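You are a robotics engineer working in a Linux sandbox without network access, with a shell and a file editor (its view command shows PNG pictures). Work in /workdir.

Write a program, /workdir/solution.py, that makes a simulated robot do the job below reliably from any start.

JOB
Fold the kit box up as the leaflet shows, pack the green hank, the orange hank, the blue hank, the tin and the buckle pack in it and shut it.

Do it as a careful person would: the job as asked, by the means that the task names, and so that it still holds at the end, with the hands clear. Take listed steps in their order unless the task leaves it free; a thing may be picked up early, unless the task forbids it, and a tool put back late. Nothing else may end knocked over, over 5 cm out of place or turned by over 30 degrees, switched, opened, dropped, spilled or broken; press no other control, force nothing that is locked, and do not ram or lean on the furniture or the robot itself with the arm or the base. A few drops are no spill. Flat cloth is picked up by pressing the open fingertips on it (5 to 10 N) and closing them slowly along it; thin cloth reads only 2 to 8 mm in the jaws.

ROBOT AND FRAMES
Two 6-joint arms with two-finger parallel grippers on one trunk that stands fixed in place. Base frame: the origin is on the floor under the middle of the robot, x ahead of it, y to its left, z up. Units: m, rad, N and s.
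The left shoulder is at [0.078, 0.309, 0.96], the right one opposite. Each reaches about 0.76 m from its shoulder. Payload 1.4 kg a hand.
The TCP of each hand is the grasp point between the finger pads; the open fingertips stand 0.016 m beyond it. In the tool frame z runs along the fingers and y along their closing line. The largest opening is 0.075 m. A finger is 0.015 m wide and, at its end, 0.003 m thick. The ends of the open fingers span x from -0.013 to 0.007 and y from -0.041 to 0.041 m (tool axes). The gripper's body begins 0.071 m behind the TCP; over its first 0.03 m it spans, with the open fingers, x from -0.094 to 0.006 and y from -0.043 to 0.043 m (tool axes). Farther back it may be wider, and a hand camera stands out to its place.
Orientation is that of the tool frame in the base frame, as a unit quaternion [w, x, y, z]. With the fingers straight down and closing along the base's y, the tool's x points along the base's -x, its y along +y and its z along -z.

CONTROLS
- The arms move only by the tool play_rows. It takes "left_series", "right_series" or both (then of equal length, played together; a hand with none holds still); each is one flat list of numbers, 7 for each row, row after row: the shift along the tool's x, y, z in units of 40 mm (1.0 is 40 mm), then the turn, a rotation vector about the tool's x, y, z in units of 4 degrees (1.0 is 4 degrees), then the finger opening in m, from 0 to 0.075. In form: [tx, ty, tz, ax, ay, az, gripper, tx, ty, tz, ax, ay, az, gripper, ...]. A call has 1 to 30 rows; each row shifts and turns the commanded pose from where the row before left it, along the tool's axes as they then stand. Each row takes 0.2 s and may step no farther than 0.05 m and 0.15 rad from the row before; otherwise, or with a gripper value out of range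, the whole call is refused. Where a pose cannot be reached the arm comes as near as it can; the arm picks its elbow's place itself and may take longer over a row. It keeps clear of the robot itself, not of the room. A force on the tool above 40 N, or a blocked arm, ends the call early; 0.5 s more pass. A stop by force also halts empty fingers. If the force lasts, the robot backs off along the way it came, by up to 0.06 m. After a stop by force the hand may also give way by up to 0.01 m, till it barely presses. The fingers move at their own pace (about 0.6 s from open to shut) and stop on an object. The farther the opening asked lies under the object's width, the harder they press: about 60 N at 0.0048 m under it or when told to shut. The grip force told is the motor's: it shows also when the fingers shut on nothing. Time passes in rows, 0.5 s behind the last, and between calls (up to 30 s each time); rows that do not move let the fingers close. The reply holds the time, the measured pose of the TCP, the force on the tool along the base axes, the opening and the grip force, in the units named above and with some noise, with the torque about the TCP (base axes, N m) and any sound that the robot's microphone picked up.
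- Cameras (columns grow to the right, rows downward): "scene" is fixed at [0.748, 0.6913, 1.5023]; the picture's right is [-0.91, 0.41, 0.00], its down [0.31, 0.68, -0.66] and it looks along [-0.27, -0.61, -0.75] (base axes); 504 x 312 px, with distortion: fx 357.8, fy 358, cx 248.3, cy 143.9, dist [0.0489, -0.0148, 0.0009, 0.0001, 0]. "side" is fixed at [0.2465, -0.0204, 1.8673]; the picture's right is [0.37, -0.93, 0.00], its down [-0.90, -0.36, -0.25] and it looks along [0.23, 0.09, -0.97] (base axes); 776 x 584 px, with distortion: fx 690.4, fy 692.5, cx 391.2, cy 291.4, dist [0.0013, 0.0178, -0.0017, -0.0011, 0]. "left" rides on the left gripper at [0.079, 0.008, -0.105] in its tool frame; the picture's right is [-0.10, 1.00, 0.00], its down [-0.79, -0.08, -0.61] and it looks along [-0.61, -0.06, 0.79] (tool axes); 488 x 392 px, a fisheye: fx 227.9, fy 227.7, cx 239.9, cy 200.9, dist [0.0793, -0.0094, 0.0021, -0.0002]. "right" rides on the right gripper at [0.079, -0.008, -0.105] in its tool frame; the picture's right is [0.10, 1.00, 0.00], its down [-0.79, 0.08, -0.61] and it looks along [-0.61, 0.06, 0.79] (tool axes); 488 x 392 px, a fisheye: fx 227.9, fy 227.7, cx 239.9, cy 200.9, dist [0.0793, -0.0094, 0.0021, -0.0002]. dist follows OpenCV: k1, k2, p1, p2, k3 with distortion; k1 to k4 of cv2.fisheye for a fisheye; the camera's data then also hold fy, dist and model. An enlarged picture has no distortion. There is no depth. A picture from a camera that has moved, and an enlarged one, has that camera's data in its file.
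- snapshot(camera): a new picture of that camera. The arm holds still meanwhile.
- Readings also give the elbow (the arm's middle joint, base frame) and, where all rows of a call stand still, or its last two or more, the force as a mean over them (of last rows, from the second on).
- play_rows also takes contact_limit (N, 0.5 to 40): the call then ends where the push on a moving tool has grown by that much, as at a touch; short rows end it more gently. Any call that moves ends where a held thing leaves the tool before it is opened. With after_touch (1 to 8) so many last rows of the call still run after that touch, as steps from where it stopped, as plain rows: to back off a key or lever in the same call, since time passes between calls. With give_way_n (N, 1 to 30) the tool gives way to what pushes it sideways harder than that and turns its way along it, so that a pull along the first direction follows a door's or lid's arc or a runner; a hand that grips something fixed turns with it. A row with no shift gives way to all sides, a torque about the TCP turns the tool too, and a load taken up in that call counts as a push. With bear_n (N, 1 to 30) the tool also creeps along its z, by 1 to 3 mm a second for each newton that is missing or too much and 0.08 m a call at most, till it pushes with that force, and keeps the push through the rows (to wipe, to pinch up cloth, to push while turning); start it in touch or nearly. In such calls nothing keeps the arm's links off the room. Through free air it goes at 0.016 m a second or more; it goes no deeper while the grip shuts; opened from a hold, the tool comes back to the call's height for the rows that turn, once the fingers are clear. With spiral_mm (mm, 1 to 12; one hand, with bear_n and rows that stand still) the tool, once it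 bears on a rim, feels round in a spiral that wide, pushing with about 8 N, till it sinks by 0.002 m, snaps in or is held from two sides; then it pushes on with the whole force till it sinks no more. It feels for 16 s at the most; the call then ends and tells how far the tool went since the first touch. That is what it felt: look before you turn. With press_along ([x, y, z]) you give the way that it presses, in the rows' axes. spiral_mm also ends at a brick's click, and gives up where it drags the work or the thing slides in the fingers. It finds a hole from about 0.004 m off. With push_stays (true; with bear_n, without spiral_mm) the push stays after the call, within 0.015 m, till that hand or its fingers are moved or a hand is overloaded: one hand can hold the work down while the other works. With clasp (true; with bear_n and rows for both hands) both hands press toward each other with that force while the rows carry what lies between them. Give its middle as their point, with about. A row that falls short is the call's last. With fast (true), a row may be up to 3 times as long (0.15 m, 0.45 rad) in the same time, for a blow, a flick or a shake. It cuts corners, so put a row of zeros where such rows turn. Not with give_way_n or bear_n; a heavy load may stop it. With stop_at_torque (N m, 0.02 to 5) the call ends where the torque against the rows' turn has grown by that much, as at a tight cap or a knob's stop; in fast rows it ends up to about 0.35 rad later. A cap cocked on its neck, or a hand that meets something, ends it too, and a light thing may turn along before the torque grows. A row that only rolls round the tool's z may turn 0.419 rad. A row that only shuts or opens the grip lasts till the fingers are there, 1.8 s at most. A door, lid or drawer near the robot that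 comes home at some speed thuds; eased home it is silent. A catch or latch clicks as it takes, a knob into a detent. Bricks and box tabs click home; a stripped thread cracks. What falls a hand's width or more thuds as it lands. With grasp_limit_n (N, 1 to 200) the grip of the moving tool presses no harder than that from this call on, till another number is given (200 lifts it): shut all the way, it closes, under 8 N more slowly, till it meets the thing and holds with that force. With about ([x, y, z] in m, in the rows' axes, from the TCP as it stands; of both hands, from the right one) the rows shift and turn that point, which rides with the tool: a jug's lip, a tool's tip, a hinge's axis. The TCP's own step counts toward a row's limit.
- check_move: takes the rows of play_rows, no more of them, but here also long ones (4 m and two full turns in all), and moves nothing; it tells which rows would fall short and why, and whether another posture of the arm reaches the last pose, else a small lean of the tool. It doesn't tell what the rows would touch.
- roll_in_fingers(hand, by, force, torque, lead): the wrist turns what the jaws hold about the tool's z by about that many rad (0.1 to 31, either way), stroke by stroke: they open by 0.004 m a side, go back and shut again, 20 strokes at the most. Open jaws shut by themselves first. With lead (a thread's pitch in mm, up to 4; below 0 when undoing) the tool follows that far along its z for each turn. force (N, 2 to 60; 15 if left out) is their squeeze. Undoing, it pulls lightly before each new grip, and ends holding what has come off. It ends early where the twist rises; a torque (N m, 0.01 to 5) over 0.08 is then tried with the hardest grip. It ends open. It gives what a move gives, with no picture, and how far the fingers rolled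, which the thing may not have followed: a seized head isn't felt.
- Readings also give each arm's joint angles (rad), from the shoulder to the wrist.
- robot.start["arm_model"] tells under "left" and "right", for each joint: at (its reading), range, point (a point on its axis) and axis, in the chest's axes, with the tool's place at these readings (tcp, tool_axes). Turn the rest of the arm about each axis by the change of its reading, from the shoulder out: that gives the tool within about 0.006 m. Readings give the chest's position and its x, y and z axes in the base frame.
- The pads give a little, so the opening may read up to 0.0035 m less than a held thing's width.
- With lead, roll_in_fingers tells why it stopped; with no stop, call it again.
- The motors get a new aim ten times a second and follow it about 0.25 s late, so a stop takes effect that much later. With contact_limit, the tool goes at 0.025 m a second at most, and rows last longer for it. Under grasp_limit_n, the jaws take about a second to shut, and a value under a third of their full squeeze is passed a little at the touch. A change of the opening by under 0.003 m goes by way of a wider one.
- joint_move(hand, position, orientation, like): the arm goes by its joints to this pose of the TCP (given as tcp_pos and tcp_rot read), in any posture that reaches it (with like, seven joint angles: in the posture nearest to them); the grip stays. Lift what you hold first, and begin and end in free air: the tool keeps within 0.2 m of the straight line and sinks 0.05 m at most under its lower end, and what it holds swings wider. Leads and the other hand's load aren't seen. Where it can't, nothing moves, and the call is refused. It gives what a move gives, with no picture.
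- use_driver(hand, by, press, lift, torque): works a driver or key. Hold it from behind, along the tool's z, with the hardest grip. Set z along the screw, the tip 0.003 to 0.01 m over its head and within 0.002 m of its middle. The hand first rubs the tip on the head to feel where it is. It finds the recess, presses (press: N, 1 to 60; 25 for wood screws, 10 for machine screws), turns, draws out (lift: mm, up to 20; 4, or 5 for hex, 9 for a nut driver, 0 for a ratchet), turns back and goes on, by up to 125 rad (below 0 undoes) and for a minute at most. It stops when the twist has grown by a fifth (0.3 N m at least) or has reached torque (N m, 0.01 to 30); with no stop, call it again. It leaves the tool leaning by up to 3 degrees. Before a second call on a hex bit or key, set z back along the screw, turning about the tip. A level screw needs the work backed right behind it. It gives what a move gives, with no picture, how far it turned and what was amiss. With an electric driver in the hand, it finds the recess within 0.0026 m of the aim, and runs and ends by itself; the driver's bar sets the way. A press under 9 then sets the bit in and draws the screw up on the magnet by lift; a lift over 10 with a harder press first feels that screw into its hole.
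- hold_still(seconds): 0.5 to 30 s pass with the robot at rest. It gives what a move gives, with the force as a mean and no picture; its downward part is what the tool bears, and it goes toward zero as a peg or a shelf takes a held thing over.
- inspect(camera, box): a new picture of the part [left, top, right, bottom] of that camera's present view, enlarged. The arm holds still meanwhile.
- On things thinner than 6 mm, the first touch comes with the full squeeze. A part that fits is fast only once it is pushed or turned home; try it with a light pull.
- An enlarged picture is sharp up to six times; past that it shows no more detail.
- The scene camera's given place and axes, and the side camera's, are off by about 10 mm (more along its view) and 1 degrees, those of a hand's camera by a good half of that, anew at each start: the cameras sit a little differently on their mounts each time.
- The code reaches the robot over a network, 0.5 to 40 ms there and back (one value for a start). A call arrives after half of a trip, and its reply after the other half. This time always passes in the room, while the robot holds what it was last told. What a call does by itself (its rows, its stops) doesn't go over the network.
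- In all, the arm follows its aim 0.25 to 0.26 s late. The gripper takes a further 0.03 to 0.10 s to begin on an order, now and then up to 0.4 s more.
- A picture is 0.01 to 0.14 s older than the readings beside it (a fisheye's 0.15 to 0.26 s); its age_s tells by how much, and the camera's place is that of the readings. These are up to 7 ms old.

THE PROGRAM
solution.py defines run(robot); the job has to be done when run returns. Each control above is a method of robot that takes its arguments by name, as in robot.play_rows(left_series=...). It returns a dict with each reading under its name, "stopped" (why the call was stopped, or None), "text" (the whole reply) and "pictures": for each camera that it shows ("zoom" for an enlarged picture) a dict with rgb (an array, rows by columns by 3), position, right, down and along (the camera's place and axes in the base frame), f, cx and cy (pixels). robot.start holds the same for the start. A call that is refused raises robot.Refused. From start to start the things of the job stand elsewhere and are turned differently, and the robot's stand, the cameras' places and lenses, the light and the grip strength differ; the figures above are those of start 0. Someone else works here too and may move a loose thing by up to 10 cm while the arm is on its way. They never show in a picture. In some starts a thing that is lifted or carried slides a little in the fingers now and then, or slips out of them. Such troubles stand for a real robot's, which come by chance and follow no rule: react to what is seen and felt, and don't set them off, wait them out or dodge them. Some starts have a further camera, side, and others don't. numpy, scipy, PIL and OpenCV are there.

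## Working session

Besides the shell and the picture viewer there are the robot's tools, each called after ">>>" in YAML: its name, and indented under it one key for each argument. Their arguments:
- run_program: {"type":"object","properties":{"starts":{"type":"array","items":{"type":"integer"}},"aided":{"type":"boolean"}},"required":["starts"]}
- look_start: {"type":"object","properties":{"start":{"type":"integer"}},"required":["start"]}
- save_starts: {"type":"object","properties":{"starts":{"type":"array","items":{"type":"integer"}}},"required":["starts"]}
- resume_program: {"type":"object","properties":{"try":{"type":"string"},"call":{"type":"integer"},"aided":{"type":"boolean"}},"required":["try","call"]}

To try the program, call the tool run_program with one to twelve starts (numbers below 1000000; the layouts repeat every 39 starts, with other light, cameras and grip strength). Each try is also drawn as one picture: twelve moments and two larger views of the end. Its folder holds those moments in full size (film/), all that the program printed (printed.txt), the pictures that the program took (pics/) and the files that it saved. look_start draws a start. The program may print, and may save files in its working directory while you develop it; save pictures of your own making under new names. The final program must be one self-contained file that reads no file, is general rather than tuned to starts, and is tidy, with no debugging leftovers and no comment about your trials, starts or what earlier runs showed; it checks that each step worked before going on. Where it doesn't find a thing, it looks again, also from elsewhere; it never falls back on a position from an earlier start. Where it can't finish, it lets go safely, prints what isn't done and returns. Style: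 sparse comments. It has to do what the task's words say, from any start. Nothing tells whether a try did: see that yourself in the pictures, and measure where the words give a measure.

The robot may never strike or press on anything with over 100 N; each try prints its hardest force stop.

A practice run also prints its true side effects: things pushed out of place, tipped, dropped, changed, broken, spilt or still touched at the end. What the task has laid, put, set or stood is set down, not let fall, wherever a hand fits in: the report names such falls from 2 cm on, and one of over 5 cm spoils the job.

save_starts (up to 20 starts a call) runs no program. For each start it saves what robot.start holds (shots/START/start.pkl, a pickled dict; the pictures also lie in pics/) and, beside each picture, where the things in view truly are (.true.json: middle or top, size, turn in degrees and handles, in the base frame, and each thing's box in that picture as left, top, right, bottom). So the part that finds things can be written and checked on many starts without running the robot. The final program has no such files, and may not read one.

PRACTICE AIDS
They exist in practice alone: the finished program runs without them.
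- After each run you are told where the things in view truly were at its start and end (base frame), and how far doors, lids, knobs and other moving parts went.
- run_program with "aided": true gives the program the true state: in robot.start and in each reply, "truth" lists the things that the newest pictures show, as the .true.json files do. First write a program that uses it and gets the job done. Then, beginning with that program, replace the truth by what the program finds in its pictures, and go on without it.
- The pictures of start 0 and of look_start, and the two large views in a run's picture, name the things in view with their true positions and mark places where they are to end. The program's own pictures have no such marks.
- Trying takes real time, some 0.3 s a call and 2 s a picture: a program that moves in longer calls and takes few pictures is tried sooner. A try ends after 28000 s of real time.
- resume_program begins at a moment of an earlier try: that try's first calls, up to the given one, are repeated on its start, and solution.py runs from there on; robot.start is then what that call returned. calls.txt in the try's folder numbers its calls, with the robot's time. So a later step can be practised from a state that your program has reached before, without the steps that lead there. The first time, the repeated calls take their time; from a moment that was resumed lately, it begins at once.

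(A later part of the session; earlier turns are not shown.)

```bash
cd /workdir; cat src/c_world.py
```

```text
ARM_ERRORS = 22
BOX = 2 * ARM_ERRORS
APEXES = np.array([[0.0057, -0.0395, TIP], [0.0057, 0.0395, TIP]])


def placed(view, position, A):
    return {**view, "position": position, "right": A[:, 0], "down": A[:, 1], "along": A[:, 2]}


def sample(image, pixels):
    pixels = pixels.astype(np.float32)
    return cv2.remap(image, pixels[..., 0], pixels[..., 1], cv2.INTER_LINEAR)


def balanced(view):
    """The picture in units of the table's white."""
    image = view["rgb"].astype(np.float32)
    light = image.sum(2) + 1
    pale = (np.ptp(image, axis=2) < 0.073 * light) & (light > np.percentile(light, 70))
    return image / (np.median(image[pale], 0) if pale.sum() > 50 else np.float32(200))


def card_map(image):
    """1 where a balanced picture shows card, -1 where it shows the table, and 0 elsewhere."""
    r, g, b = np.moveaxis(cv2.GaussianBlur(image, (0, 0), 0.8), 2, 0)
    light = (r + g + b) / 3 + 1e-3
    warm, hue = (r - b) / light, (g - b) / (r - b + 1e-6)
    card = (warm > 0.28) & (warm < 0.95) & (hue > 0.3) & (hue < 0.72) & (light > 0.1)
    return card.astype(np.float32) - ((abs(warm) < 0.16) & (light > 0.42))


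def uncovered(camera, centres, radii):
    """The pixels that none of these spheres hides."""
    mask = np.ones(camera["rgb"].shape[:2], np.uint8)
    circle = np.exp(2j * np.pi * np.arange(12) / 12)
    for centre, radius in zip(centres, radii):
        ray = unit(centre - camera["position"])
        if ray @ camera["along"] > 0.1:
            side = unit(np.cross(ray, camera["down"]))
            ring = centre + (radius + 0.006) * (np.outer(circle.real, side) + np.outer(circle.imag, np.cross(ray, side)))
            cv2.fillPoly(mask, [project(camera, ring).clip(-9999, 9999).astype(np.int32)], 0)
    return mask


def shadow(camera, places):
    """The pixels that the card covers, at half size."""
    mask = np.zeros((np.array(camera["rgb"].shape[:2]) + 1) // 2, np.uint8)
    rings = [RINGS[name] @ R.T + t for name, (R, t) in places.items()]
    pixels = (project(camera, np.vstack(rings)) * 8).clip(-99999, 99999).astype(np.int32)
    for ring in np.split(pixels, np.cumsum([len(ring) for ring in rings[:-1]])):
        cv2.fillPoly(mask, [ring], 1, shift=4)
    return mask


def find_fingertips(view):
    """Where the open fingers end in their own camera's picture, or None."""
    expected = project(placed(view, view["mount"], view["axes"]), APEXES)
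    light, found = view["rgb"].astype(np.float32).max(2), []
    for x, y in expected.astype(int):
        patch = cv2.resize(light[y - 30:y + 45, x - 30:x + 31], None, fx=4, fy=4, interpolation=cv2.INTER_CUBIC)
        level = (np.percentile(patch[-60:], 20) + np.percentile(patch[:120], 30)) / 2
        labels = cv2.connectedComponents((patch < level).astype(np.uint8))[1]
        low = labels[-8:][labels[-8:] > 0]
        if not len(low):
            return None
        rows, columns = np.nonzero(labels == np.bincount(low).argmax())
        top = rows.min()
        if top < 8 or np.ptp(columns[rows < top + 16]) > 48:
            return None
        found.append([(columns[rows < top + 8].mean() + 0.5) / 4 + x - 30.5, top / 4 + y - 30.5])
    split = np.diff(found - expected, axis=0)[0]
    return np.array(found) if abs(split[0]) < 18 and abs(split[1]) < 4.5 else None


class World:
    """A Kalman filter over both arms' errors, the box's place and its crease angles.

    An arm's errors are its joints' offsets and sag, its foot's shift and tilt, and its camera's shift and tilt.
    """

    def __init__(self, arms):
        self.arms = arms
        arm = [0.01, 0.012, 0.012, 0.04, 0.04, 0.04, *rad([0.08, 0.1, 0.4, 0.7]), *[0.0015] * 3, 0.008, 0.014, 0.004,
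               0.004, 0.004, 0.006, *[0.011] * 3]
        self.P = np.diag(np.square(arm * 2 + [0.01, 0.01, 0.03] + [1e-3] * len(CREASES)))
        self.x = np.zeros(len(self.P))

    def errors(self, hand):
        return self.x[HANDS.index(hand) * ARM_ERRORS:][:ARM_ERRORS]

    def weight_moments(self, hand, q):
        p, R, P, A = self.arms[hand].fk(q, True)
        centres = np.array([(P[1] + P[2]) / 2, (P[2] + P[3]) / 2, P[4], P[5], p + R @ [-0.04, 0, -0.09]])
        weights = np.array([13.7, 9.8, 4.4, 3.9, 6.9])
        levers = np.array([weights[j - 1:] @ (centres[j - 1:] - P[j]) for j in (1, 2, 3, 4)])
        return A[1:5, 1] * levers[:, 0] - A[1:5, 0] * levers[:, 1]

    def tool(self, hand, q, slopes=False):
        """The tool's true pose at these joint readings, and how it moves with the arm's errors."""
        arm, e, moments = self.arms[hand], self.errors(hand), self.weight_moments(hand, q)
        p, R, J = arm.jacobian(q + e[:6] + np.r_[0, e[6:10] * moments, 0])
        E, foot = expm(e[13:16]), arm.points[0]
        p, R = foot + E @ (p - foot) + e[10:13], E @ R
        if not slopes:
            return p, R
        stand = np.eye(6)
        stand[:3, 3:] = -skew(p - foot)
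        return p, R, np.hstack([J, J[:, 1:5] * moments, stand])

    def readings(self, hand, p, R, q):
        """The joint readings, near q, at which the tool truly has this pose."""
        limits = self.arms[hand].limits
        for _ in range(30):
            a, B, J = self.tool(hand, q, True)
            miss = np.r_[p - a, 0.2 * logm(R @ B.T)]
            if norm(miss) < 1e-4:
                break
            J = J[:, :6] * np.repeat([1, 0.2], 3)[:, None]
            step = J.T @ np.linalg.solve(J @ J.T + 1e-4 * np.eye(6), miss)
            q = np.clip(q + step * min(1, 0.5 / abs(step).max()), limits[:, 0] + 0.02, limits[:, 1] - 0.02)
        if norm(miss) > 0.008:
            raise Trouble(f"the {hand} hand cannot reach its aim")
        return q

    def camera(self, view):
        """A hand picture's camera at its true place, and how that place moves with the state."""
        e, k = self.errors(view["hand"]), HANDS.index(view["hand"]) * ARM_ERRORS
        p, R, J = self.tool(view["hand"], view["q"], True)
        position = p + R @ (view["mount"] + e[16:19])
        J[:3] -= skew(position - p) @ J[3:]
        H = np.zeros((6, len(self.x)))
        H[:, k:k + 16], H[:3, k + 16:k + 19], H[3:, k + 19:k + 22] = J, R, R
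        return placed(view, position, R @ expm(e[19:22]) @ view["axes"]), H

    def frame(self, box=None):
        box = self.x[BOX:] if box is None else box
        return expm(EZ * box[2]), np.array([box[0], box[1], TABLE])

    def angles(self, box=None):
        return dict(zip(CREASES, deg((self.x[BOX:] if box is None else box)[3:])))

    def places(self, box=None):
        return fold(self.angles(box), *self.frame(box))

    def loosen(self, shift, degrees):
        k = np.arange(BOX, BOX + 3)
        self.P[k, k] += np.square([shift, shift, rad(degrees)])

    def expect(self, crease, degrees, spread):
        i = BOX + 3 + CREASES.index(crease)
        self.P[i], self.P[:, i] = 0, 0
        self.x[i], self.P[i, i] = rad(degrees), rad(spread) ** 2

    def see_fingertips(self, view):
        found = find_fingertips(view)
        if found is None:
            return

        def expected(e):
            return project(placed(view, view["mount"] + e[:3], expm(e[3:]) @ view["axes"]), APEXES).ravel()

        k, before = HANDS.index(view["hand"]) * ARM_ERRORS + 16, self.x.copy()
        for _ in range(3):
            e, H = self.x[k:k + 6], np.zeros((4, len(self.x)))
            H[:, k:k + 6] = np.array([(expected(e + d) - expected(e)) / 1e-5 for d in np.eye(6) * 1e-5]).T
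            gain = self.P @ H.T @ np.linalg.inv(H @ self.P @ H.T + np.eye(4) * 0.16)
            self.x = before + gain @ (found.ravel() - expected(e) + H @ (self.x - before))
        self.P -= gain @ H @ self.P

    def silhouette(self, camera, box):
        """Points on the card's edges that stand against the table: place, direction, outward normal and panel."""
        places, eye, rows = self.places(box), camera["position"], []
        for i, (name, (R, t)) in enumerate(places.items()):
            at, out, e = RIMS[name][:, :2], RIMS[name][:, 2:], R.T @ (eye - t)
            z = np.where((((e[:2] - at) * out).sum(1) > 0) == (e[2] > CARD / 2), 0, CARD)
            rows.append((np.c_[at, z] @ R.T + t, np.c_[-out[:, 1], out[:, 0], 0 * z] @ R.T,
                         np.c_[out, z / CARD - 0.5] @ R.T, np.full(len(z), i)))
        X, D, out, who = map(np.concatenate, zip(*rows))
        N = unit(np.cross(D, X - eye))
        N *= np.sign((N * out).sum(1))[:, None]
        pixels, size = project(camera, X), np.array(camera["rgb"].shape[1::-1])
        keep = ((pixels > 4) & (pixels < size - 5)).all(1) & (unit(X - eye) @ camera["along"] > 0.2)
        for beside in (0.003, 0.022):
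            keep[keep] = cast(places, eye, (X + N * norm(X - eye, axis=1)[:, None] * beside)[keep])[0] < 0
        return X[keep], D[keep], N[keep], who[keep]

    def motion(self, X, who, box):
        """How points on the panels move with the box's place and creases."""
        places, M = self.places(box), np.zeros((len(X), 3, len(box)))
        M[:, 0, 0] = M[:, 1, 1] = 1
        M[:, :, 2] = np.cross(EZ, X - places["base"][1])
        for i, name in enumerate(PANELS):
            own = who == i
            while name != "base" and own.any():
                panel = PANELS[name]
                R, t = places[panel.parent]
                M[own, :, 3 + CREASES.index(name)] = np.cross(R @ panel.axis, X[own] - R @ panel.pivot - t)
                name = panel.parent
        return M

    def linearised(self, camera, box):
        """The silhouette's pixels, their outward normals, and their shifts with the camera's and the box's state."""
        X, D, N, who = self.silhouette(camera, box)
        pixels = project(camera, X)
        G = np.stack([(project(camera, X + e) - pixels) / 1e-4 for e in np.eye(3) * 1e-4], 2)
        normal = unit(np.einsum("nij,nj->ni", G, D))[:, ::-1] * [1, -1]
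        normal *= np.sign(np.einsum("ni,nij,nj->n", normal, G, N))[:, None]
        g = np.einsum("ni,nij->nj", normal, G)
        J = np.c_[-g, -np.cross(X - camera["position"], g), np.einsum("nj,njk->nk", g, self.motion(X, who, box))]
        return pixels, normal, J

    def varied(self, camera, d):
        A = expm(d[3:6]) @ np.c_[camera["right"], camera["down"], camera["along"]]
        return placed(camera, camera["position"] + d[:3], A), self.x[BOX:] + d[6:]

    def search(self, first, S, labels):
        """The change of the camera's and the box's state that lays the card's shape best over the labels."""
        prior, spread = np.linalg.inv(S), np.sqrt(S.diagonal())

        def score(d):
            camera, box = self.varied(first, d)
            return cv2.sumElems(labels * shadow(camera, self.places(box)))[0] - 25 * np.sqrt(1 + d @ prior @ d)

        d = np.zeros(len(S))
        J = self.linearised(*self.varied(first, d))[2][:, :9]
        if len(J) < 10:
            return d
        root = np.linalg.cholesky(S[:9, :9])
        _, sizes, V = np.linalg.svd(J @ root / np.sqrt(len(J)), full_matrices=False)
        ways = [(size, np.r_[root @ v / size, d[9:]]) for size, v in zip(sizes, V)]
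        creases = [(spread[i], np.eye(len(d))[i]) for i in range(9, len(d)) if spread[i] > rad(2)]
        best = score(d)
        for step in (16, 8, 4, 2):
            for _ in range(6):
                before = best
                moves = [[way * step * k for k in (-2, -1, 1, 2)] for size, way in ways if size > step / 8]
                moves += [[way * rad(step / 2) * k for k in range(-6, 7) if 0 < rad(step / 2) * abs(k) < 4 * size]
                          for size, way in creases]
                for line in moves:
                    best, d = max([(best, d)] + [(score(d + move), d + move) for move in line], key=lambda e: e[0])
                if best < before + 5:
                    break
        return d

    def fit(self, view):
        """Fits the card to a hand picture; gives the share of its silhouette that matched."""
        image = balanced(view)
        brown, light = image[..., 0] - image[..., 2], image.mean(2)
        first, H = self.camera(view)
        clear = uncovered(first, *view["arm"])
        H = np.vstack([H, np.eye(len(self.x))[BOX:]])
        noise = np.diag(np.square([0.0006] * 3 + [0.0025] * 3 + [1e-5] * (len(H) - 6)))
        d = self.search(first, H @ self.P @ H.T + noise, (card_map(image) * clear)[::2, ::2])
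        jump = np.r_[np.zeros(BOX), d[6:]] ** 2
        P = self.P + np.diag(np.where(jump > 4 * self.P.diagonal(), jump, 0))
        S = H @ P @ H.T + noise
        prior = np.linalg.inv(S)
        for reach in (8, 6, 4, 3, 2, 2):
            pixels, normal, J = self.linearised(*self.varied(first, d))
            if len(J) < 25:
                return 0
            offset, found = find_edges(brown, light, pixels, normal, reach)
            seen = sample(clear * np.float32(1), pixels[None])[0] > 0.9
            step = np.zeros(len(d))
            for _ in range(4):
                miss = offset - J @ step
                weight = found * seen / (1 + (miss / (0.3 * reach)) ** 2) / (0.5 * reach) ** 2
                information = J.T @ (J * weight[:, None]) + prior
                step = np.linalg.solve(information, J.T @ (weight * offset) - prior @ d)
            d = d + step
        matched = (found & seen & (abs(miss) < 1)).sum()
        share = matched / max(50, (seen & (sample(light, pixels[None])[0] > 0.3)).sum())
        if share > 0.5:
            gain = P @ H.T @ prior
            self.x = self.x + gain @ d
            P -= gain @ (S - np.linalg.inv(information)) @ gain.T
            self.P = (P + P.T) / 2
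        return share


def find_edges(brown, light, pixels, normal, reach):
    """How far along each normal the card gives way to the table, and whether it does."""
    steps = np.arange(-reach - 4, reach + 4.01, 0.5)
    lines = pixels[:, None] + steps[None, :, None] * normal[:, None]
    B, L = cv2.GaussianBlur(sample(brown, lines), (9, 1), 1.6), sample(light, lines)
    before, after = B[:, 1:-15], B[:, 15:-1]
    drop = (B[:, 6:-10] - B[:, 10:-6]) * ((L[:, 15:-1] > 0.45) & (before > 0.1) & (after < 0.6 * before)) + 1e-6
    best = (drop * (1 - 0.3 * (steps[8:-8] / reach) ** 2)).argmax(1)
    k, i = best.clip(1, drop.shape[1] - 2), np.arange(len(best))
    a, b, c = drop[i, k - 1], drop[i, k], drop[i, k + 1]
    return steps[k + 8] + 0.5 * np.clip(0.5 * (a - c) / (a - 2 * b + c - 1e-9), -1, 1), (b > 0.04) & (best == k)
```

```bash
cd /workdir; cat src/d_rig.py
```

```text
# An aim for a hand: the TCP's true pose, the opening, and the force and torque that the tool is to exert.
Key = namedtuple("Key", "p R width push", defaults=(None, np.zeros(6)))
STIFFNESS = np.array([80, 80, 80, 10, 10, 10.0])
FRICTION_LAG = np.array([0.005, 0.014, 0.009, 0.006, 0.008, 0.008])
DOWN = axes(-EZ, EY)
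TABLE_TOP = (np.eye(3), EZ * (TABLE - 0.5), np.array([2, 2, 0.5]))
TRUNK = [(np.eye(3), np.array([0, 0, 0.86]), np.array([0.158, 0.45, 0.06]))]
TRUNK += [(np.eye(3), np.array([0.06, y, 1]), np.array([0.075, 0.06, 0.12])) for y in (-0.3, 0.3)]
FOREARM, FINGERS = 7, 6


def other(hand):
    return HANDS[hand == "left"]


def between(a, b, step=0.06):
    return np.linspace(a, b, int(abs(b - a).max() / step) + 2)


def sphere_gap(ours, theirs):
    """The least gap between two sets of spheres, at any of their poses."""
    (a, r), (b, s) = ours, theirs
    return (cdist(a.reshape(-1, 3), b.reshape(-1, 3)) - np.tile(r, len(a))[:, None] - np.tile(s, len(b))).min()


class Rig:
    """Moves the arms along joint paths, leading the soft joints by their friction and by the force wanted."""

    def __init__(self, robot):
        self.robot = robot
        chest = np.array(robot.start["chest position"])
        self.arms = {h: Arm(robot.start["arm_model"][h], chest) for h in HANDS}
        self.world = World(self.arms)
        self.q, self.furniture, self.loose, self.astray = {}, [], {}, set()
        self.note(robot.start)
        self.aim = dict(self.q)
        self.lead, self.bend, self.push = ({h: np.zeros(6) for h in HANDS} for _ in range(3))
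        self.width = {h: min(OPEN, robot.start[h + "_width"]) for h in HANDS}

    def note(self, reply):
        self.reply = reply
        for h in HANDS:
            R = Rotation.from_quat(np.roll(reply[h + "_tcp_rot"], -1)).as_matrix()
            self.q[h] = self.arms[h].refine(reply[h + "_tcp_pos"], R, np.array(reply[h + "_joint angles"])[JOINTS])

    def pose(self, hand):
        return self.world.tool(hand, self.q[hand])

    def tip(self, hand):
        p, R = self.pose(hand)
        return p + R[:, 2] * TIP

    def opening(self, hand):
        return self.reply[hand + "_width"]

    def view(self, hand):
        picture = self.robot.snapshot(camera=hand)["pictures"][hand]
        p, R = self.arms[hand].fk(self.q[hand])
        far = other(hand)
        centres, radii = self.arms[far].spheres(self.q[far] + self.world.errors(far)[:6], self.opening(far))
        return {**picture, "hand": hand, "q": self.q[hand], "mount": R.T @ (picture["position"] - p),
                "arm": (centres[0], radii),
                "axes": R.T @ np.c_[picture["right"], picture["down"], picture["along"]]}

    def sent(self, hand):
        return self.aim[hand] + self.lead[hand] + self.bend[hand]

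    def bending(self, hand, q, push):
        return self.arms[hand].jacobian(q)[2].T @ push / STIFFNESS if push.any() else np.zeros(6)

    def series(self, hand, Q, widths):
        poses = [self.arms[hand].fk(q) for q in Q]
        return np.array([[*(R.T @ (b - a) / 0.04), *(logm(R.T @ B) / rad(4)), np.clip(w, 0, OPEN)]
                         for (a, R), (b, B), w in zip(poses, poses[1:], widths)]).round(5)

    def send(self, sent, widths, **options):
        """Plays the steps between these joint aims, split where they are too long for a row."""
        scale = 3 if options.get("fast") else 1
        while len(next(iter(widths.values()))):
            rows = {h: self.series(h, sent[h][:31], widths[h]) for h in sent}
            long = np.flatnonzero(np.any([(norm(r[:, :3], axis=1) > 1.24 * scale) |
                                          (norm(r[:, 3:6], axis=1) > 2.13 * scale) for r in rows.values()], 0))
            if len(long):
                sent = {h: np.insert(Q, long + 1, (Q[long] + Q[long + 1]) / 2, 0) for h, Q in sent.items()}
                widths = {h: np.insert(w, long, w[long]) for h, w in widths.items()}
                continue
            self.note(self.robot.play_rows(**{h + "_series": r.ravel().tolist() for h, r in rows.items()}, **options))
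            why = self.reply["stopped"] or ("short" in self.reply["text"] and "an arm fell short of its aim")
            if why:
                log("WHY", [l for l in self.reply["text"].split("\n") if not l.startswith(("left", "right", "chest", "t:")) or "short" in l])
                for h in rows:
                    self.aim[h] = self.q[h]
                    self.lead[h], self.bend[h], self.push[h] = np.zeros((3, 6))
                    self.astray.add(h)
                raise Stopped(why)
            sent, widths = {h: Q[30:] for h, Q in sent.items()}, {h: w[30:] for h, w in widths.items()}

    def realign(self, hand):
        """After a stop the arm's command is unknown; a joint move in free air sets it anew."""
        p, R = self.arms[hand].fk(self.sent(hand))
        try:
            self.note(self.robot.joint_move(hand=hand, position=p.tolist(), like=np.insert(self.q[hand], 2, 0).tolist(),
                                            orientation=np.roll(Rotation.from_matrix(R).as_quat(), 1).tolist()))
            self.astray.discard(hand)
        except self.robot.Refused as refusal:
            log("realign", refusal)

    def play(self, paths, **options):
        """Plays each hand's rows of joint angles, opening and push."""
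        count = max(map(len, paths.values()))
        sent, widths = {}, {}
        for h, path in paths.items():
            path = path + path[-1:] * (count - len(path))
            sent[h], widths[h] = [self.sent(h)], np.array([row[1] for row in path], float)
            for q, self.width[h], self.push[h] in path:
                self.lead[h] = np.clip(self.lead[h] + 3 * (q - self.aim[h]), -FRICTION_LAG, FRICTION_LAG)
                self.aim[h], self.bend[h] = q, self.bending(h, q, self.push[h])
                sent[h].append(self.sent(h))
        self.send({h: np.array(Q) for h, Q in sent.items()}, widths, **options)

    def line(self, hand, keys, speed=0.12, spin=0.5):
        """Rows along straight pieces through the keys."""
        q, width, push, rows = self.aim[hand], self.width[hand], self.push[hand], []
        p, R = self.world.tool(hand, q)
        for key in keys:
            twist, before, after = logm(key.R @ R.T), width, width if key.width is None else key.width
            seconds = max(norm(key.p - p) / speed, norm(twist) / spin, norm(key.push - push) / 25)
            n = max(1, round(seconds / 0.2 + 0.3))
            for s in np.arange(1, n + 1) / n:
                q = self.world.readings(hand, p + (key.p - p) * s, expm(twist * s) @ R, q)
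                wanted = before + (after - before) * s
                if s == 1 or min(abs(wanted - width), abs(wanted - after)) > 0.0032:
                    width = wanted
                rows.append((q, width, push + (key.push - push) * s))
            p, R, push = key.p, key.R, key.push
        return rows

    def steps(self, hand, keys):
        """One row for each key."""
        q, rows = self.aim[hand], []
        for key in keys:
            q = self.world.readings(hand, key.p, key.R, q)
            rows.append((q, key.width, key.push))
        return rows

    def move(self, hand, keys, speed=0.12, spin=0.5, rest=0, **options):
        rows = self.line(hand, keys, speed, spin)
        self.play({hand: rows + rows[-1:] * rest}, **options)

    def settle(self, hand, tolerance=0.0015):
        """Trims the lead until the arm, in free air, stands at its aim."""
        for _ in range(2):
            arm, miss, lead = self.arms[hand], self.aim[hand] - self.q[hand], self.lead[hand]
            if norm(arm.fk(self.aim[hand])[0] - arm.fk(self.q[hand])[0]) < tolerance:
                return
            before = self.sent(hand)
            trimmed = np.where(miss * lead > 0, lead + 0.8 * miss, np.sign(miss) * FRICTION_LAG * 0.8)
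            self.lead[hand] = np.where(abs(miss) < 0.0012, lead, trimmed).clip(-2 * FRICTION_LAG, 2 * FRICTION_LAG)
            self.send({hand: np.array([before, self.sent(hand)])}, {hand: np.array([self.width[hand]])})

    def obstacles(self):
        return [TABLE_TOP, *self.furniture, *self.loose.values()]

    def clearance(self, hand, Q, width, blocks):
        centres, radii = self.arms[hand].spheres(Q + self.world.errors(hand)[:6], width)
        return np.minimum(gaps(blocks, centres, radii), gaps(TRUNK, centres[:, FOREARM:], radii[FOREARM:]) + 0.015)

    def apart(self, left, right, widths=(OPEN, OPEN)):
        """The gap between the arms at each pair of joint angles."""
        (a, r), (b, s) = self.arms["left"].spheres(left, widths[0]), self.arms["right"].spheres(right, widths[1])
        return (norm(a[:, :, None] - b[:, None], axis=3) - r[:, None] - s).min((1, 2))

    def solve(self, hand, key):
        q = self.arms[hand].ik(key.p, key.R)[0][0] - self.world.errors(hand)[:6]
        return self.world.readings(hand, key.p, key.R, q)

    def parked(self, hand):
        side = 1 if hand == "left" else -1
        return Key(np.array([0.33, side * 0.33, TABLE + 0.23]), turn(EY, -15) @ DOWN)

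    def lifted(self, hand, q):
        """The postures in reach that hold the hand higher."""
        p, R = self.arms[hand].fk(q)
        shifts = [EZ * z - R[:, 2] * z / 2 for z in (0.03, 0.06, 0.1)] + [EZ * 0.02 - R[:, 2] * 0.1]
        Q, room = self.arms[hand].ik(p + shifts, [R] * 4)
        return list(Q[room > 0.02])

    def route(self, hand, goal, width, alone):
        """The shortest clear way to these joint angles, as a chain of postures."""
        start, blocks, far = self.aim[hand], self.obstacles() + slabs(self.world.places()), other(hand)

        def lifted(q):
            return [[]] + [[above] for above in self.lifted(hand, q)]

        def cost(chain):
            return sum(abs(b - a).max() + 0.1 for a, b in zip(chain, chain[1:]))

        def clearance(Q):
            gap, poses = self.clearance(hand, Q, width, blocks), {hand: Q, far: self.aim[far]}
            return np.minimum(gap, self.apart(poses["left"], poses["right"], (width, width))) if alone else gap

        park = self.solve(hand, self.parked(hand))
        middles = [[], [(start + goal) / 4 + park / 2], [np.r_[park[:5], (start[5] + goal[5]) / 2]], [park]]
        chains = [[start, *a, *m, *b, goal] for a in lifted(start) for m in middles for b in lifted(goal)]
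        ends = clearance(np.array([start, goal]))
        best = -1, None
        for chain in sorted(chains, key=cost):
            Q = np.vstack([between(a, b) for a, b in zip(chain, chain[1:])])
            away = abs(Q[:, None] - [start, goal]).max(2)
            slack = (clearance(Q) - np.minimum(0.035, (ends - 0.003 + 0.05 * away).min(1))).min()
            if slack >= 0:
                return chain
            best = max(best, (slack, chain), key=lambda pair: pair[0])
        if best[0] < -0.02:
            raise Trouble(f"no clear way for the {hand} hand")
        return best[1]

    def pace(self, hand, chain, speed):
        rows = []
        for a, b in zip(chain, chain[1:]):
            steps = self.series(hand, np.linspace(a, b, 9), np.zeros(8))
            n = max(norm(steps[:, :3], axis=1).max(), norm(steps[:, 3:6], axis=1).max() / 2) * 8 / speed
            rows += list(np.linspace(a, b, int(n) + 2)[1:])
        return rows

    def go(self, goals, speed=1.6):
        """Takes the hands through free air to these keys, together or one behind the other."""
        widths = {h: self.width[h] if h not in goals or goals[h].width is None else goals[h].width for h in HANDS}
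        ways = {h: [self.aim[h]] for h in HANDS}
        for h, key in goals.items():
            chain = self.route(h, self.solve(h, key), max(widths[h], self.width[h]), len(goals) == 1)
            ways[h] = self.pace(h, chain, speed)
        for wait, first in itertools.product((0, 3, 6, 12, 30), HANDS):
            late = other(first)
            timed = {first: ways[first], late: [self.aim[late]] * min(wait, len(ways[first])) + ways[late]}
            count = max(map(len, timed.values()))
            timed = {h: np.array(Q + Q[-1:] * (count + 2 - len(Q))) for h, Q in timed.items()}
            gap = self.apart(*(timed[h] + self.bend[h] for h in HANDS), [widths[h] for h in HANDS])
            if len(goals) == 1 or gap.min() > min(0.02, gap[0] - 0.004, gap[-1] - 0.004):
                paths = {h: [(q, widths[h], np.zeros(6)) for q in timed[h]] for h in goals}
                self.play(paths, **({"fast": True} if speed > 1 else {}))
                for h in sorted(self.astray & set(goals)):
                    self.realign(h)
                return
        if all(norm(self.pose(h)[0] - self.parked(h).p) < 0.05 for h in goals):
            raise Trouble("the arms are in each other's way")
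        for h in goals:
            self.go({h: self.parked(h)}, speed)
        self.go(goals, speed)

    def rate(self, hand, keys, blocks, beside=None):
        """The true and the sent joint angles for these keys, and their margin to limits and obstacles (1 is ample)."""
        arm, e = self.arms[hand], self.world.errors(hand)
        true, room = arm.ik([k.p - e[10:13] for k in keys], [k.R for k in keys])
        if room.min() < -0.05:
            return None, room.min() - 1
        bend = np.array([self.bending(hand, q, k.push) for q, k in zip(true, keys)])
        sent = true - e[:6] + bend
        room = min(room.min() + 0.05, (sent - arm.limits[:, 0]).min(), (arm.limits[:, 1] - sent).min())
        width = max(k.width or 0 for k in keys)
        centres, radii = arm.spheres(true, width)
        gap = min(gaps(blocks, centres[:, :-FINGERS - 2], radii[:-FINGERS - 2]).min(),
                  gaps(self.furniture, centres, radii).min())
        Q = np.stack([true, sent])
        centres, radii = arm.spheres(Q, width)
        gap = min(gap, gaps(TRUNK, centres[:, FOREARM:], radii[FOREARM:]).min() - 0.007)
        for mine, theirs in zip(Q, () if beside is None else beside):
            pair = (mine, theirs) if hand == "left" else (theirs, mine)
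            gap = min(gap, self.apart(*pair, (0.04, 0.04)).min() - 0.012)
        return Q, min((room - 0.04) / 0.2, gap / 0.02, 1)
```

```bash
cd /workdir; sed -n 1,260p src/f_fold.py
```

```text
# A way to do something: its cost, the hand, a function that gives its keys, and the stroke it belongs to.
Plan = namedtuple("Plan", "cost hand keys stroke", defaults=(None,))
# For each wall that lies flat at first: its height, and the middle and half length of its straight edge (mm).
WALLS = {"side": (53, 0, 55), "wing": (45, 227, 22), "flap": (45.4, 0, 55), "top": (58.5, 0, 22)}
FRONT = ("front wall", "wall top", "inner wall")
PIN_FORCE, PIN_GRIP, HOLD_FORCE = 27, 15, 18
GRIP_FOLD = 132


def fingertip(point, R, width=0.0, force=np.zeros(3), offset=np.zeros(3)):
    """The key that puts the middle of the fingertips, or the place that far beside it, at a point."""
    lever = R[:, 2] * TIP + offset
    return Key(point - lever, R, width, np.r_[force, np.cross(lever, force)])


def raised(key, height):
    return Key(key.p + EZ * height, key.R, key.width)


def backed(key, distance):
    return Key(key.p - key.R[:, 2] * distance, key.R, key.width)


def upright(yaw, lean=0, toward=EX):
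    """A hand that points down, turned by yaw, its wrist leaning toward a direction."""
    return turn(np.cross(EZ, toward), lean) @ turn(EZ, yaw) @ DOWN


STANCES = [(lean, upright(yaw, lean, turn(EZ, way) @ EX)) for yaw in range(0, 360, 30)
           for lean, way in [(0, 0), *itertools.product((15, 30), range(0, 360, 90))]]


def crease_frame(world, name, along):
    """A place on a flat panel's crease, the way out from it, and the height of the wall beyond."""
    (R, t), panel = world.frame(), PANELS[name]
    height, middle, half = mm(WALLS[name.split()[-1]])
    origin = panel.pivot * [1, 1, 0] + abs(panel.axis) * (middle + along * half)
    return R @ origin + t, R @ np.cross(EZ, panel.axis), height


class Stroke:
    """One finger pins the card behind a crease; the other grips the wall's edge and lifts it as the hand tilts.

    Once the wall stands steeply between the fingers, the edge slides on the pad and the closing grip folds it over.
    """

    def __init__(self, world, name, along, flip, lean, tilt):
        self.world, self.name, self.along, self.flip, self.lean, self.tilt = world, name, along, flip, lean, tilt
        self.height, angles = crease_frame(world, name, along)[2], world.angles()
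        start = angles[name] + (angles["inner wall"] if name == "wall top" else 0)
        self.first = np.interp(start, (6, 16), (-2.5, 2))
        self.reach = self.height * np.cos(rad(start)) + CARD / 2 * np.sin(rad(start))
        self.rise = self.height * np.sin(rad(start)) - CARD / 2
        self.pin = np.clip(OPEN - self.reach - 0.007, 0.009, 0.04)
        self.shut = max(0.004, self.pin * np.sin(rad(GRIP_FOLD)) / np.sin(rad(GRIP_FOLD - tilt)))

    def stuck_angle(self, tilt):
        shift = self.pin * (np.sin(rad(tilt)) - np.sin(rad(self.first))) - self.reach * np.sin(rad(self.first))
        return tilt + deg(np.arcsin(min(1, (self.rise + CARD / 2 + shift) / self.height)))

    def slides(self, tilt):
        return self.stuck_angle(tilt) - tilt > 45

    def span(self, tilt):
        stuck = self.pin * np.cos(rad(tilt)) + self.height * np.cos(rad(self.stuck_angle(tilt) - tilt))
        return self.shut if self.slides(tilt) and tilt > 0.6 * self.tilt else stuck

    def key(self, tilt, span, width=None, up=0.0, back=0.0, force=PIN_FORCE, heel=False):
        crease, out, _ = crease_frame(self.world, self.name, self.along)
        closing = out * np.cos(rad(tilt)) + EZ * np.sin(rad(tilt))
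        tool = turn(closing, self.lean) @ axes(out * np.sin(rad(tilt)) - EZ * np.cos(rad(tilt)), closing * self.flip)
        point = crease - out * self.pin + EZ * (CARD + up) - tool[:, 2] * back
        key = fingertip(point, tool, span if width is None else width, -EZ * force, -closing * span / 2)
        share = 0.35 if heel and self.rise < 0.005 else 0
        return key._replace(push=key.push + np.r_[0, 0, 0, np.cross(closing * span * share, -EZ * force)])

    def keys(self):
        return [self.key(self.first, OPEN, up=self.rise + 0.025, force=0), self.key(self.first, OPEN),
                *(self.key(t, self.span(t)) for t in (self.tilt / 2, self.tilt)),
                self.key(self.tilt * 0.6, OPEN, back=0.05, force=0)]


class Folder(Rig):
    def look(self, hand):
        view = self.view(hand)
        matched = self.world.fit(view)
        self.seen(view, matched)
        return matched

    def seen(self, view, matched):
        pass

    def trace(self, *_):
        pass

    def wait(self, seconds):
        self.note(self.robot.hold_still(seconds=seconds))

    @contextmanager
    def touching(self, hand):
        """Work on the card, which may shift it; after a stop the hand eases its grip and draws back."""
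        entry = self.aim[hand]
        try:
            yield
        except Stopped as why:
            log("stopped", why)
            self.trace("stop", None)
            q, width = self.q[hand], min(OPEN, max(self.opening(hand) + 0.02, 0.035))
            chain = [q, *self.lifted(hand, q)[:2][-1:], entry]
            self.play({hand: [(q, width, np.zeros(6)) for q in [q] * 3 + self.pace(hand, chain, 0.6) + [entry] * 2]})
            self.realign(hand)
        self.world.loosen(0.004, 1.2)

    def at(self, x, y, z):
        """A point given in mm in the box's frame."""
        R, t = self.world.frame()
        return R @ mm([x, y, z]) + t

    def blocks(self, *without):
        return self.obstacles() + slabs({n: p for n, p in self.world.places().items() if n not in without})

    def ranked(self, plans, blocks, beside=None):
        """The plans that keep clear of joint limits and obstacles, best first, each with its joint angles."""
        waiting = []
        for plan in sorted(plans, key=lambda plan: plan.cost):
            while waiting and waiting[0][0] <= plan.cost:
                yield waiting.pop(0)[1:]
            Q, margin = self.rate(plan.hand, plan.keys(), blocks, beside)
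            if margin > 0:
                travel = abs(Q[0, 0] - self.aim[plan.hand]).max()
                waiting.append((plan.cost + 2 * (1 - margin) + 0.2 * travel, plan, Q))
                waiting.sort(key=lambda entry: entry[0])
        for entry in waiting:
            yield entry[1:]

    def choose(self, plans, blocks, what, beside=None):
        for plan, _ in self.ranked(plans, blocks, beside):
            return plan
        raise Trouble(f"no way to reach {what}")

    def lift_edge(self, name):
        plans = []
        for along, flip, lean, tilt in itertools.product((0, -1, 1), (1, -1), (0, -20, 20), (48, 41, 34, 27, 20)):
            stroke = Stroke(self.world, name, along, flip, lean, tilt)
            wanted = 34 if stroke.rise < 0.005 or stroke.pin > 0.032 else 48
            cost = abs(tilt - wanted) / 12 + 0.2 * abs(along) + abs(lean) / 50
            plans += [Plan(cost, hand, stroke.keys, stroke) for hand in HANDS]
        _, hand, _, stroke = self.choose(plans, self.blocks(name), f"the {name}")
        self.go({hand: stroke.keys()[0], other(hand): self.parked(other(hand))})
        self.look(hand)
        first, slides = stroke.first, stroke.slides(stroke.tilt)
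        angle = 0.54 * (120 if slides else stroke.stuck_angle(stroke.tilt)) - 4
        back = stroke.tilt if slides else next(t for t in np.arange(first, 50) if stroke.stuck_angle(t) > angle)
        tilts = [*np.linspace(first, stroke.tilt, 5), *[stroke.tilt] * 9, *np.linspace(stroke.tilt, back, 5)[1:]]
        with self.touching(hand):
            landed = stroke.key(first, OPEN, force=0)
            self.move(hand, [stroke.key(first, OPEN, up=0.006, force=0), landed, landed,
                             stroke.key(first, OPEN, force=24, heel=True),
                             stroke.key(first, stroke.span(first), 0.02, force=24, heel=True)], rest=4, grasp_limit_n=14)
            self.trace("gripped", hand, stroke)
            keys = [stroke.key(t, stroke.span(t), stroke.shut) for t in tilts]
            keys += [stroke.key(back, OPEN, force=force) for force in (20, 18, 10, 0)]
            self.play({hand: self.steps(hand, keys)}, grasp_limit_n=PIN_GRIP, fast=True)
            self.move(hand, [stroke.key(back, OPEN, back=0.035, force=0), stroke.key(15, OPEN, up=0.07, force=0)],
                      0.2, 0.7, rest=2)
        if name == "wall top":
            self.world.expect(name, 0.2 * angle, 3)
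            self.world.expect("inner wall", 0.8 * angle, 10)
        else:
            self.world.expect(name, angle, 12)
        self.look(hand)
        self.trace("after", hand)

    def holds(self, spots):
        """Plans to press the card down at one of these spots (mm)."""
        def keys(spot, R):
            return [fingertip(self.at(*spot, 3), R, force=-EZ * HOLD_FORCE)]

        return [Plan(0.15 * i + lean / 60, hand, partial(keys, spot, R))
                for i, spot in enumerate(spots) for lean, R in STANCES for hand in HANDS]

    def partners(self, plans):
        """The feasible plans with their spheres; the fingers above their tips have to be clear too."""
        blocks, found = self.blocks(), []
        for plan, Q in self.ranked(plans, blocks):
            centres, radii = self.arms[plan.hand].spheres(Q, 0.0)
            if gaps(blocks, centres[:1, -8:-4], radii[-8:-4])[0] > 0.006:
                found.append((plan, (centres, radii)))
        return found

    def partner(self, hand, Q, partners):
        """The cheapest partner that keeps clear of this hand's postures, with its cost."""
        spheres, best = self.arms[hand].spheres(Q, 0.05), (np.inf, None)
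        for plan, theirs in partners:
            if plan.hand != hand and plan.cost < best[0]:
                gap = sphere_gap(spheres, theirs)
                cost = plan.cost + max(0, 2 - gap / 0.015)
                if gap > 0.008 and cost < best[0]:
                    best = cost, plan
        return best

    def pair(self, plans, blocks, spots, what):
        """The best plan for which the other hand can hold the card down, and that hold."""
        holds, best = self.partners(self.holds(spots)), (np.inf, None, None)
        for plan, Q in itertools.islice(self.ranked(plans, blocks), 40):
            if plan.cost > best[0]:
                break
            cost, hold = self.partner(plan.hand, Q, holds)
            if plan.cost + cost < best[0]:
                best = plan.cost + cost, plan, hold
        if best[1] is None:
            raise Trouble(f"no way to reach {what} with both hands")
        return best[1:]

    def assisted(self, plans, blocks, spots, what):
        """Takes a hand to the start of the best plan, with the other one pressing the card down."""
        for holder in (h for h in HANDS if self.push[h].any()):
            tip = self.tip(holder)
            if min(norm(self.at(*spot, 3) - tip) for spot in spots) < 0.025:
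                beside = np.array([[self.aim[holder]], [self.sent(holder)]])
                for plan, _ in self.ranked([p for p in plans if p.hand != holder and p.cost < 1], blocks, beside):
                    self.go({plan.hand: plan.keys()[0]})
                    self.look(plan.hand)
                    return plan
            self.let_go(holder)
        plan, hold = self.pair(plans, blocks, spots, what)
        self.go({hold.hand: raised(hold.keys()[0], 0.07), plan.hand: plan.keys()[0]})
        self.look(hold.hand)
        pressed = hold.keys()[0]
        self.move(hold.hand, [raised(pressed, 0.006), raised(pressed, 0), pressed], 0.15)
        self.world.loosen(0.002, 0.5)
        self.look(plan.hand)
        return plan

    def overfold_keys(self, name, goal, along, R):
        """The shut fingers push a half raised wall over, and follow it as it springs back."""
        crease, out, height = crease_frame(self.world, name, along)
        start = self.world.angles()[name]

        def key(angle, gap=0.0, radial=0.0, tangential=0.0):
            a = rad(angle)
            up, on = out * np.cos(a) + EZ * np.sin(a), EZ * np.cos(a) - out * np.sin(a)
            lap = min(0.018, height * np.sin(rad(min(start, 90))) - 0.003)
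            beside = height * up + R[:, 2] * lap + out * (0.008 + gap)
            over = (height - lap + 0.002) * up - on * (0.004 + gap)
            share = np.clip((angle - 80) / 40, 0, 1)
            point = crease + EZ * CARD / 2 + beside * (1 - share) + over * share
            return fingertip(point, R, 0.0, on * tangential - up * radial)

        first = key(start, 0.012)
        keys = [key(a, 0, np.interp(a, (15, 45, 90), (9, 5, 0)), np.interp(a, (15, 45, 120, 160), (2, 4, 5, 9)))
                for a in np.interp(range(8), (0, 3, 7), (start, 80, goal))]
        last = key(75, 0.006)
        return [raised(first, 0.04), first, *keys, key(135), key(105), last, raised(last, 0.04)]

    def overfold(self, name, goal):
        parent = PANELS[name].parent
        s = np.sign(PANELS[name].pivot[0])
```

```bash
cd /workdir; sed -n 260,520p src/f_fold.py
```

```text
        s = np.sign(PANELS[name].pivot[0])
        spots = [(-20 * s, 60), (-20 * s, -60), (-55 * s, 0), (0, 115)] if parent == "base" else \
            [(-20 * s, 160), (-55 * s, 200), (-20 * s, 250), (40, 160), (-40, 160)]
        plans = [Plan(lean / 25 + 0.2 * abs(along), hand, partial(self.overfold_keys, name, goal, along, R))
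                 for hand in HANDS for lean, R in STANCES for along in (0, -1, 1)]
        moving = [n for n in PANELS if name in (n, PANELS[n].parent)]
        plan = self.assisted(plans, self.blocks(*moving), spots, f"the {name}")
        hand, keys = plan.hand, plan.keys()
        log("overfold", name, hand, plan.cost, plan.keys.args[2])
        with self.touching(hand):
            self.move(hand, keys[1:5], 0.08)
            self.trace("rising", None)
            self.move(hand, keys[5:-4], 0.08, rest=12)
            self.trace("over", None)
            self.move(hand, keys[-4:], 0.1, rest=2)
        self.world.expect(name, 0.54 * goal - 3, 15)
        self.look(hand)
        self.trace("after", hand)

    def let_go(self, hand):
        here = Key(*self.world.tool(hand, self.aim[hand]))
        self.move(hand, [here, raised(here, 0.07)], 0.2, rest=2)

    def twist_keys(self, name, flip, outward, sideways):
        """One finger backs the side from within, next to the crease, while the other bends the ear in."""
        (R, t), angles, panel = self.world.frame(), self.world.angles(), PANELS[name]
        s, end = np.sign(panel.outline[0])
        tilt = R @ turn(EX, -end * outward) @ turn(EY, sideways) @ R.T

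        def key(ear, gap):
            places = fold({panel.parent: min(angles[panel.parent], 83), name: ear}, R, t)
            (E, a), (F, b) = places[panel.parent], places[name]
            backing, bending = E @ mm([s * 143, end * 70, 3 + gap]) + a, F @ mm([s * 143, end * 121, -gap]) + b
            tool = axes(-tilt[:, 2], flip * (bending - backing))
            width = min(OPEN, abs(tool[:, 1] @ (bending - backing)))
            return fingertip((backing + bending) / 2, tool, width, offset=tool @ [-0.003, 0, -0.011])

        first, last = key(angles[name], 17 + abs(sideways) / 7), key(30, 15)
        return [backed(first, 0.045), first, *(key(ear, 8) for ear in (20, 45, 70)), last, backed(last, 0.04)]

    def sweep_keys(self, name, flip, outward, sideways):
        """The inner finger sweeps an ear round; then the pair pinches it against the side."""
        (R, t), angles, panel = self.world.frame(), self.world.angles(), PANELS[name]
        s, end = np.sign(panel.outline[0])

        def key(ear, side, radius, width, share):
            E, shift = fold({panel.parent: side, name: ear}, R, t)[name]
            tool = R @ turn(EX, -end * outward * share) @ turn(EY, sideways) @ axes(-EZ, flip * s * EX)
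            body = 8 * abs(np.sin(rad(ear))) + 7 * max(0, np.cos(rad(ear)))
            point = E @ mm([s * 122, end * (78.3 + radius), -body]) + shift
            return fingertip(point, tool, width / 1000, offset=-flip * tool[:, 1] * width / 2000)

        sweep = [(50, 90, 45, 50, 0.9), (75, 87, 42, 58, 0.7), (100, 85, 42, 60, 0.45), (125, 85, 42, 52, 0.2),
                 (150, 85, 42, 34, 0), (178, 87, 42, 0, 0)]
        keys = [key(min(angles[name], 60) - 25, angles[panel.parent], 47, 30, 1), *(key(*row) for row in sweep)]
        keys += [key(140, 89, 38, 29, 0), key(105, 89, 36, 40, 0), key(78, 88, 36, 44, 0)]
        return [raised(keys[0], 0.055), *keys, raised(keys[-1], 0.055)]

    def at_ear(self, name, keys):
        sign = 1 if "front" in name else -1
        spots = [(0, y) for y in ((165, 110, 60) if sign > 0 else (-110, -60))]
        plans = [Plan(abs(sideways) / 20 + outward / 40, hand, partial(keys, name, flip, outward, sideways))
                 for hand in HANDS for flip in (1, -1) for outward in (0, 18, 35)
                 for sideways in (0, -10, 10, -20, 20, -28, 28)]
        plan = self.assisted(plans, self.blocks(name, PANELS[name].parent), spots, f"the {name}")
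        log(name, plan.hand, plan.keys.args[1:])
        return plan.hand, plan.keys()

    def fold_ear(self, name):
        side = PANELS[name].parent
        hand, keys = self.at_ear(name, self.twist_keys)
        with self.touching(hand):
            self.move(hand, keys[1:5], 0.1, 0.7, rest=2, grasp_limit_n=15)
            self.trace("twist", hand)
            self.move(hand, keys[5:], 0.15, 0.7)
        self.world.expect(name, 32, 12)
        self.world.expect(side, self.world.angles()[side], 3)
        self.trace("twisted", hand)
        hand, keys = self.at_ear(name, self.sweep_keys)
        with self.touching(hand):
            self.move(hand, keys[1:-4], 0.1, rest=8, grasp_limit_n=15)
            self.trace("ear", hand)
            self.move(hand, keys[-4:], 0.12, rest=2)
        self.world.expect(name, 86, 12)
        self.world.expect(side, self.world.angles()[side], 3)
        self.trace("ear done", hand)

    def chain(self, x, front, top, inner, reach, depth=0):
        """A point on the inner wall (mm), with the front wall's three creases at these angles."""
        E, t = fold({"front wall": front, "wall top": top, "inner wall": inner}, *self.world.frame())["inner wall"]
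        return E @ mm([x, -141.4 - reach, depth]) + t

    def across(self, point, slope, flip, lean, width, finger=0, force=(0, 0)):
        """A key for a hand that points toward the lid and down by slope; finger 1 is the one nearer to the lid."""
        R, a = self.world.frame()[0], rad(slope)
        closing = R @ [0, np.sin(a), np.cos(a)]
        tool = turn(closing, lean) @ axes(R @ [0, np.cos(a), -np.sin(a)], closing * flip)
        return fingertip(point, tool, width / 1000, R @ [0, *force], closing * finger * width / 2000)

    def lift_keys(self, x, flip, lean, slope):
        """The hand pinches the inner wall and draws the front wall up by it."""
        def key(front, total, width):
            return self.across(self.chain(x, front, (total - front) / 4, (total - front) * 0.75, 30, 1.5),
                               total, flip, lean, width)

        first, last = key(0, slope, 56), key(42, 72, 50)
        keys = [key(front, slope + (95 - slope) * min(1, front / 50), 0) for front in range(0, 91, 15)]
        return [backed(first, 0.06), first, *keys, key(60, 85, 0), key(42, 72, 0), last, backed(last, 0.05)]

    def front_plans(self, keys, slopes, places=(0, -25, 25)):
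        return [Plan(abs(lean) / 30 + abs(x) / 40 + i / 2, hand, partial(keys, x, flip, lean, slope))
                for hand in HANDS for flip in (1, -1) for lean in (0, -15, 15, -28, 28) for x in places
                for i, slope in enumerate(slopes)]

    def lift_front(self):
        spots = [(x, y) for y in (15, 30) for x in (0, -45, 45)]
        plan = self.assisted(self.front_plans(self.lift_keys, (52, 60)), self.blocks(*FRONT), spots, "the front wall")
        hand, keys = plan.hand, plan.keys()
        log("lift", hand, plan.keys.args)
        self.move(hand, keys[1:3], 0.08, rest=4, grasp_limit_n=40)
        self.trace("pinched", None)
        self.move(hand, keys[3:5], 0.06)
        self.trace("lift", None)
        self.move(hand, keys[5:9], 0.08, rest=5)
        self.trace("lift", None)
        self.move(hand, [*keys[9:-1], *keys[-2:]], 0.1, rest=2)
        self.world.loosen(0.004, 1.2)
        for name, angle, spread in zip(FRONT, (38, 4, 15), (12, 3, 12)):
            self.world.expect(name, angle, spread)
        self.look(hand)
        self.trace("lifted", hand)

    def roll_keys(self, x, flip, lean, slope):
        """One finger rolls the inner wall over the ears; then the pair pinches it home."""
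        front, top, inner = (self.world.angles()[name] for name in FRONT)

        def key(point, slope, width, force=(0, 0)):
            return self.across(point, slope, flip, lean, width, 1, force)

        first = key(self.chain(x, front, top, inner, 30, -22), slope, 30)
        keys = [backed(first, 0.04), first]
        keys += [key(self.chain(x, f, top, inner + 4 * k, 35, -3), slope + (68 - slope) * k / 2, 30 + 12 * k, (2 * k, 0))
                 for k, f in enumerate(np.linspace(front, 88, 3))]
        path = [(-50, 82, 72, 62, (4, -6)), (-41, 62, 78, 72, (0, -12)), (-44, 44, 84, 72, (-4, -14)),
                (-52, 32, 90, 66, (-8, -10))]
        return keys + [key(self.at(x, y, z), *rest) for y, z, *rest in path]

    def pinch_key(self, x, flip, lean, width, force):
        return self.across(self.at(x, -78, 28), 90, flip, lean, width, 0, (0, -force))

    def ridge_plans(self, places):
        """Plans to press on the front wall's top, best with the fingertips' width across it."""
        def keys(x, R, force):
            pressed = fingertip(self.at(x, -77, 57), R, force=-EZ * force)
            return [raised(pressed, 0.03), pressed]

        across = self.world.frame()[0][:, 1]
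        return [Plan(lean / 30 + 1.5 * abs(R[:, 1] @ across), hand, partial(keys, x, R, 27 - lean / 8))
                for x in places for lean, R in STANCES for hand in HANDS]

    def roll_front(self):
        pressers, plans = self.partners(self.ridge_plans((-75, 75))), []
        for plan, Q in self.ranked(self.front_plans(self.roll_keys, (55, 65), (-55, 55)), self.blocks(*FRONT)):
            cost, presser = self.partner(plan.hand, Q[:, -1:], pressers)
            if presser:
                plans.append(plan._replace(cost=plan.cost / 2 + cost, stroke=presser))
        spots = [(x, y) for y in (25, 45, 65) for x in (0, -45, 45)]
        plan = self.assisted(plans, self.blocks(*FRONT), spots, "the front wall")
        hand, keys, presser = plan.hand, plan.keys(), plan.stroke
        log("roll", hand, plan.keys.args, plan.cost, presser.cost, presser.keys.args)
        pinch = partial(self.pinch_key, *plan.keys.args[:3])
        for part in (keys[1:5], *([k] for k in keys[5:])):
            self.move(hand, part, 0.06, grasp_limit_n=200)
            self.trace("roll", hand)
        self.move(hand, [pinch(45, 15), pinch(30, 15), pinch(0, 15)], rest=5)
        self.trace("pinch", hand)
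        self.move(hand, [pinch(0, 2)])
        for name in (*FRONT, "left side", "right side", "left front ear", "right front ear"):
            self.world.expect(name, 89, 1.5)
        self.let_go(presser.hand)
        self.world.loosen(0.004, 1.5)
        self.go({presser.hand: raised(presser.keys()[1], 0.05)})
        self.look(presser.hand)
        self.trace("above", None)
        return hand, pinch, presser

    def lid_point(self, x, back, lid, y, depth=0, panel="lid"):
        angles = {**self.world.angles(), "back wall": back, "lid": lid}
        E, t = fold(angles, *self.world.frame())[panel]
        return E @ mm([x, y, depth]) + t

    def raise_keys(self, s, flip, lean):
        """The hand pinches a wing and draws the lid up by it, keeping it taut."""
        R, wing = self.world.frame()[0], "left wing" if s < 0 else "right wing"

        def key(back, width, pull=0.0):
            tool = R @ turn(EX, lean + back / 2) @ axes(-EZ, flip * EX)
            return fingertip(self.lid_point(s * 113, back, 0, 228, 1.5, wing), tool, width,
                             R @ turn(EX, back) @ [0, pull, pull / 2])

        first, last = key(0, 0.045), key(30, 0.04)
        keys = [key(back, 0.0, pull) for back, pull in ((0, 0), (15, 4), (30, 4), (45, 4), (60, 3), (45, 0), (30, 0))]
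        return [backed(first, 0.05), first, *keys, last, backed(last, 0.05)]

    def shut_keys(self, x, R, goal):
        """The shut fingers push the lid over from behind."""
        angles, B = self.world.angles(), self.world.frame()[0]
        start = angles["back wall"] + angles["lid"]

        def key(total, gap=0.0, force=0.0):
            back = min(total - angles["lid"], 90)
            edge = self.lid_point(x, back, total - back, 288)
            beside = edge + R[:, 2] * min(0.045, edge[2] - TABLE - 0.02) + B[:, 1] * (0.015 + gap)
            over = self.lid_point(x, back, total - back, np.interp(total, (110, 165), (240, 255)), -4)
            share = np.clip((total - 80) / 30, 0, 1)
            return fingertip(beside * (1 - share) + over * share, R, 0.0, B @ turn(EX, total) @ EZ * force)

        first = key(start, 0.015)
        return [raised(first, 0.06), first, *(key(total, 0, 3) for total in (start, *range(45, goal + 1, 15)))]

    def brace_keys(self, x, flip, lean, slope):
        """The fingers straddle the front wall's top and press it down and toward the lid."""
        pressed = self.across(self.at(x, -77, 46), slope, flip, lean, 18, 0, (8, -18))
        wide = self.across(self.at(x, -77, 48), slope, flip, lean, 30)
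        return [raised(wide, 0.05), wide, pressed]

    def tray_holds(self):
        """Plans to press on the tray's floor, with the hand leaning out of the lid's way."""
        def keys(R):
            return [fingertip(self.at(0, -22, 3), R, force=-EZ * HOLD_FORCE)]

        R = self.world.frame()[0]
        return [Plan(abs(lean - 26) / 15 + abs(yaw % 180 - 90) / -90 + 1, hand, partial(keys, R @ upright(yaw, lean, -EY)))
                for lean in (15, 26) for yaw in range(0, 360, 30) for hand in HANDS]

    def lid_plans(self):
        """A hold on the tray, and the other hand's ways to raise the lid and to push it over."""
        blocks, found = self.blocks("back wall", "lid", "flap", "left wing", "right wing"), []
        for hold, _ in self.partners(self.tray_holds())[:8]:
            hand = other(hold.hand)
            beside = self.rate(hold.hand, hold.keys(), [])[0]
            raises = [Plan(abs(lean + 10) / 30, hand, partial(self.raise_keys, s, flip, lean))
                      for s in (-1, 1) for flip in (1, -1) for lean in (5, -10, -25)]
            pushes = [Plan(lean / 25 + abs(x) / 150, hand, partial(self.shut_keys, x, R, 120))
                      for lean, R in STANCES for x in (0, -45, 45)]
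            ways = [next(self.ranked(raises, blocks, beside), None)]
            ways += [next(self.ranked(pushes, blocks, beside), None)] if ways[0] else []
            if all(ways):
                found.append((hold, ways[0][0], ways[1][0]))
                if len(found) == 3:
                    break
        if not found:
            raise Trouble("no way to reach the lid with both hands")
        return min(found, key=lambda plans: sum(plan.cost for plan in plans))
```

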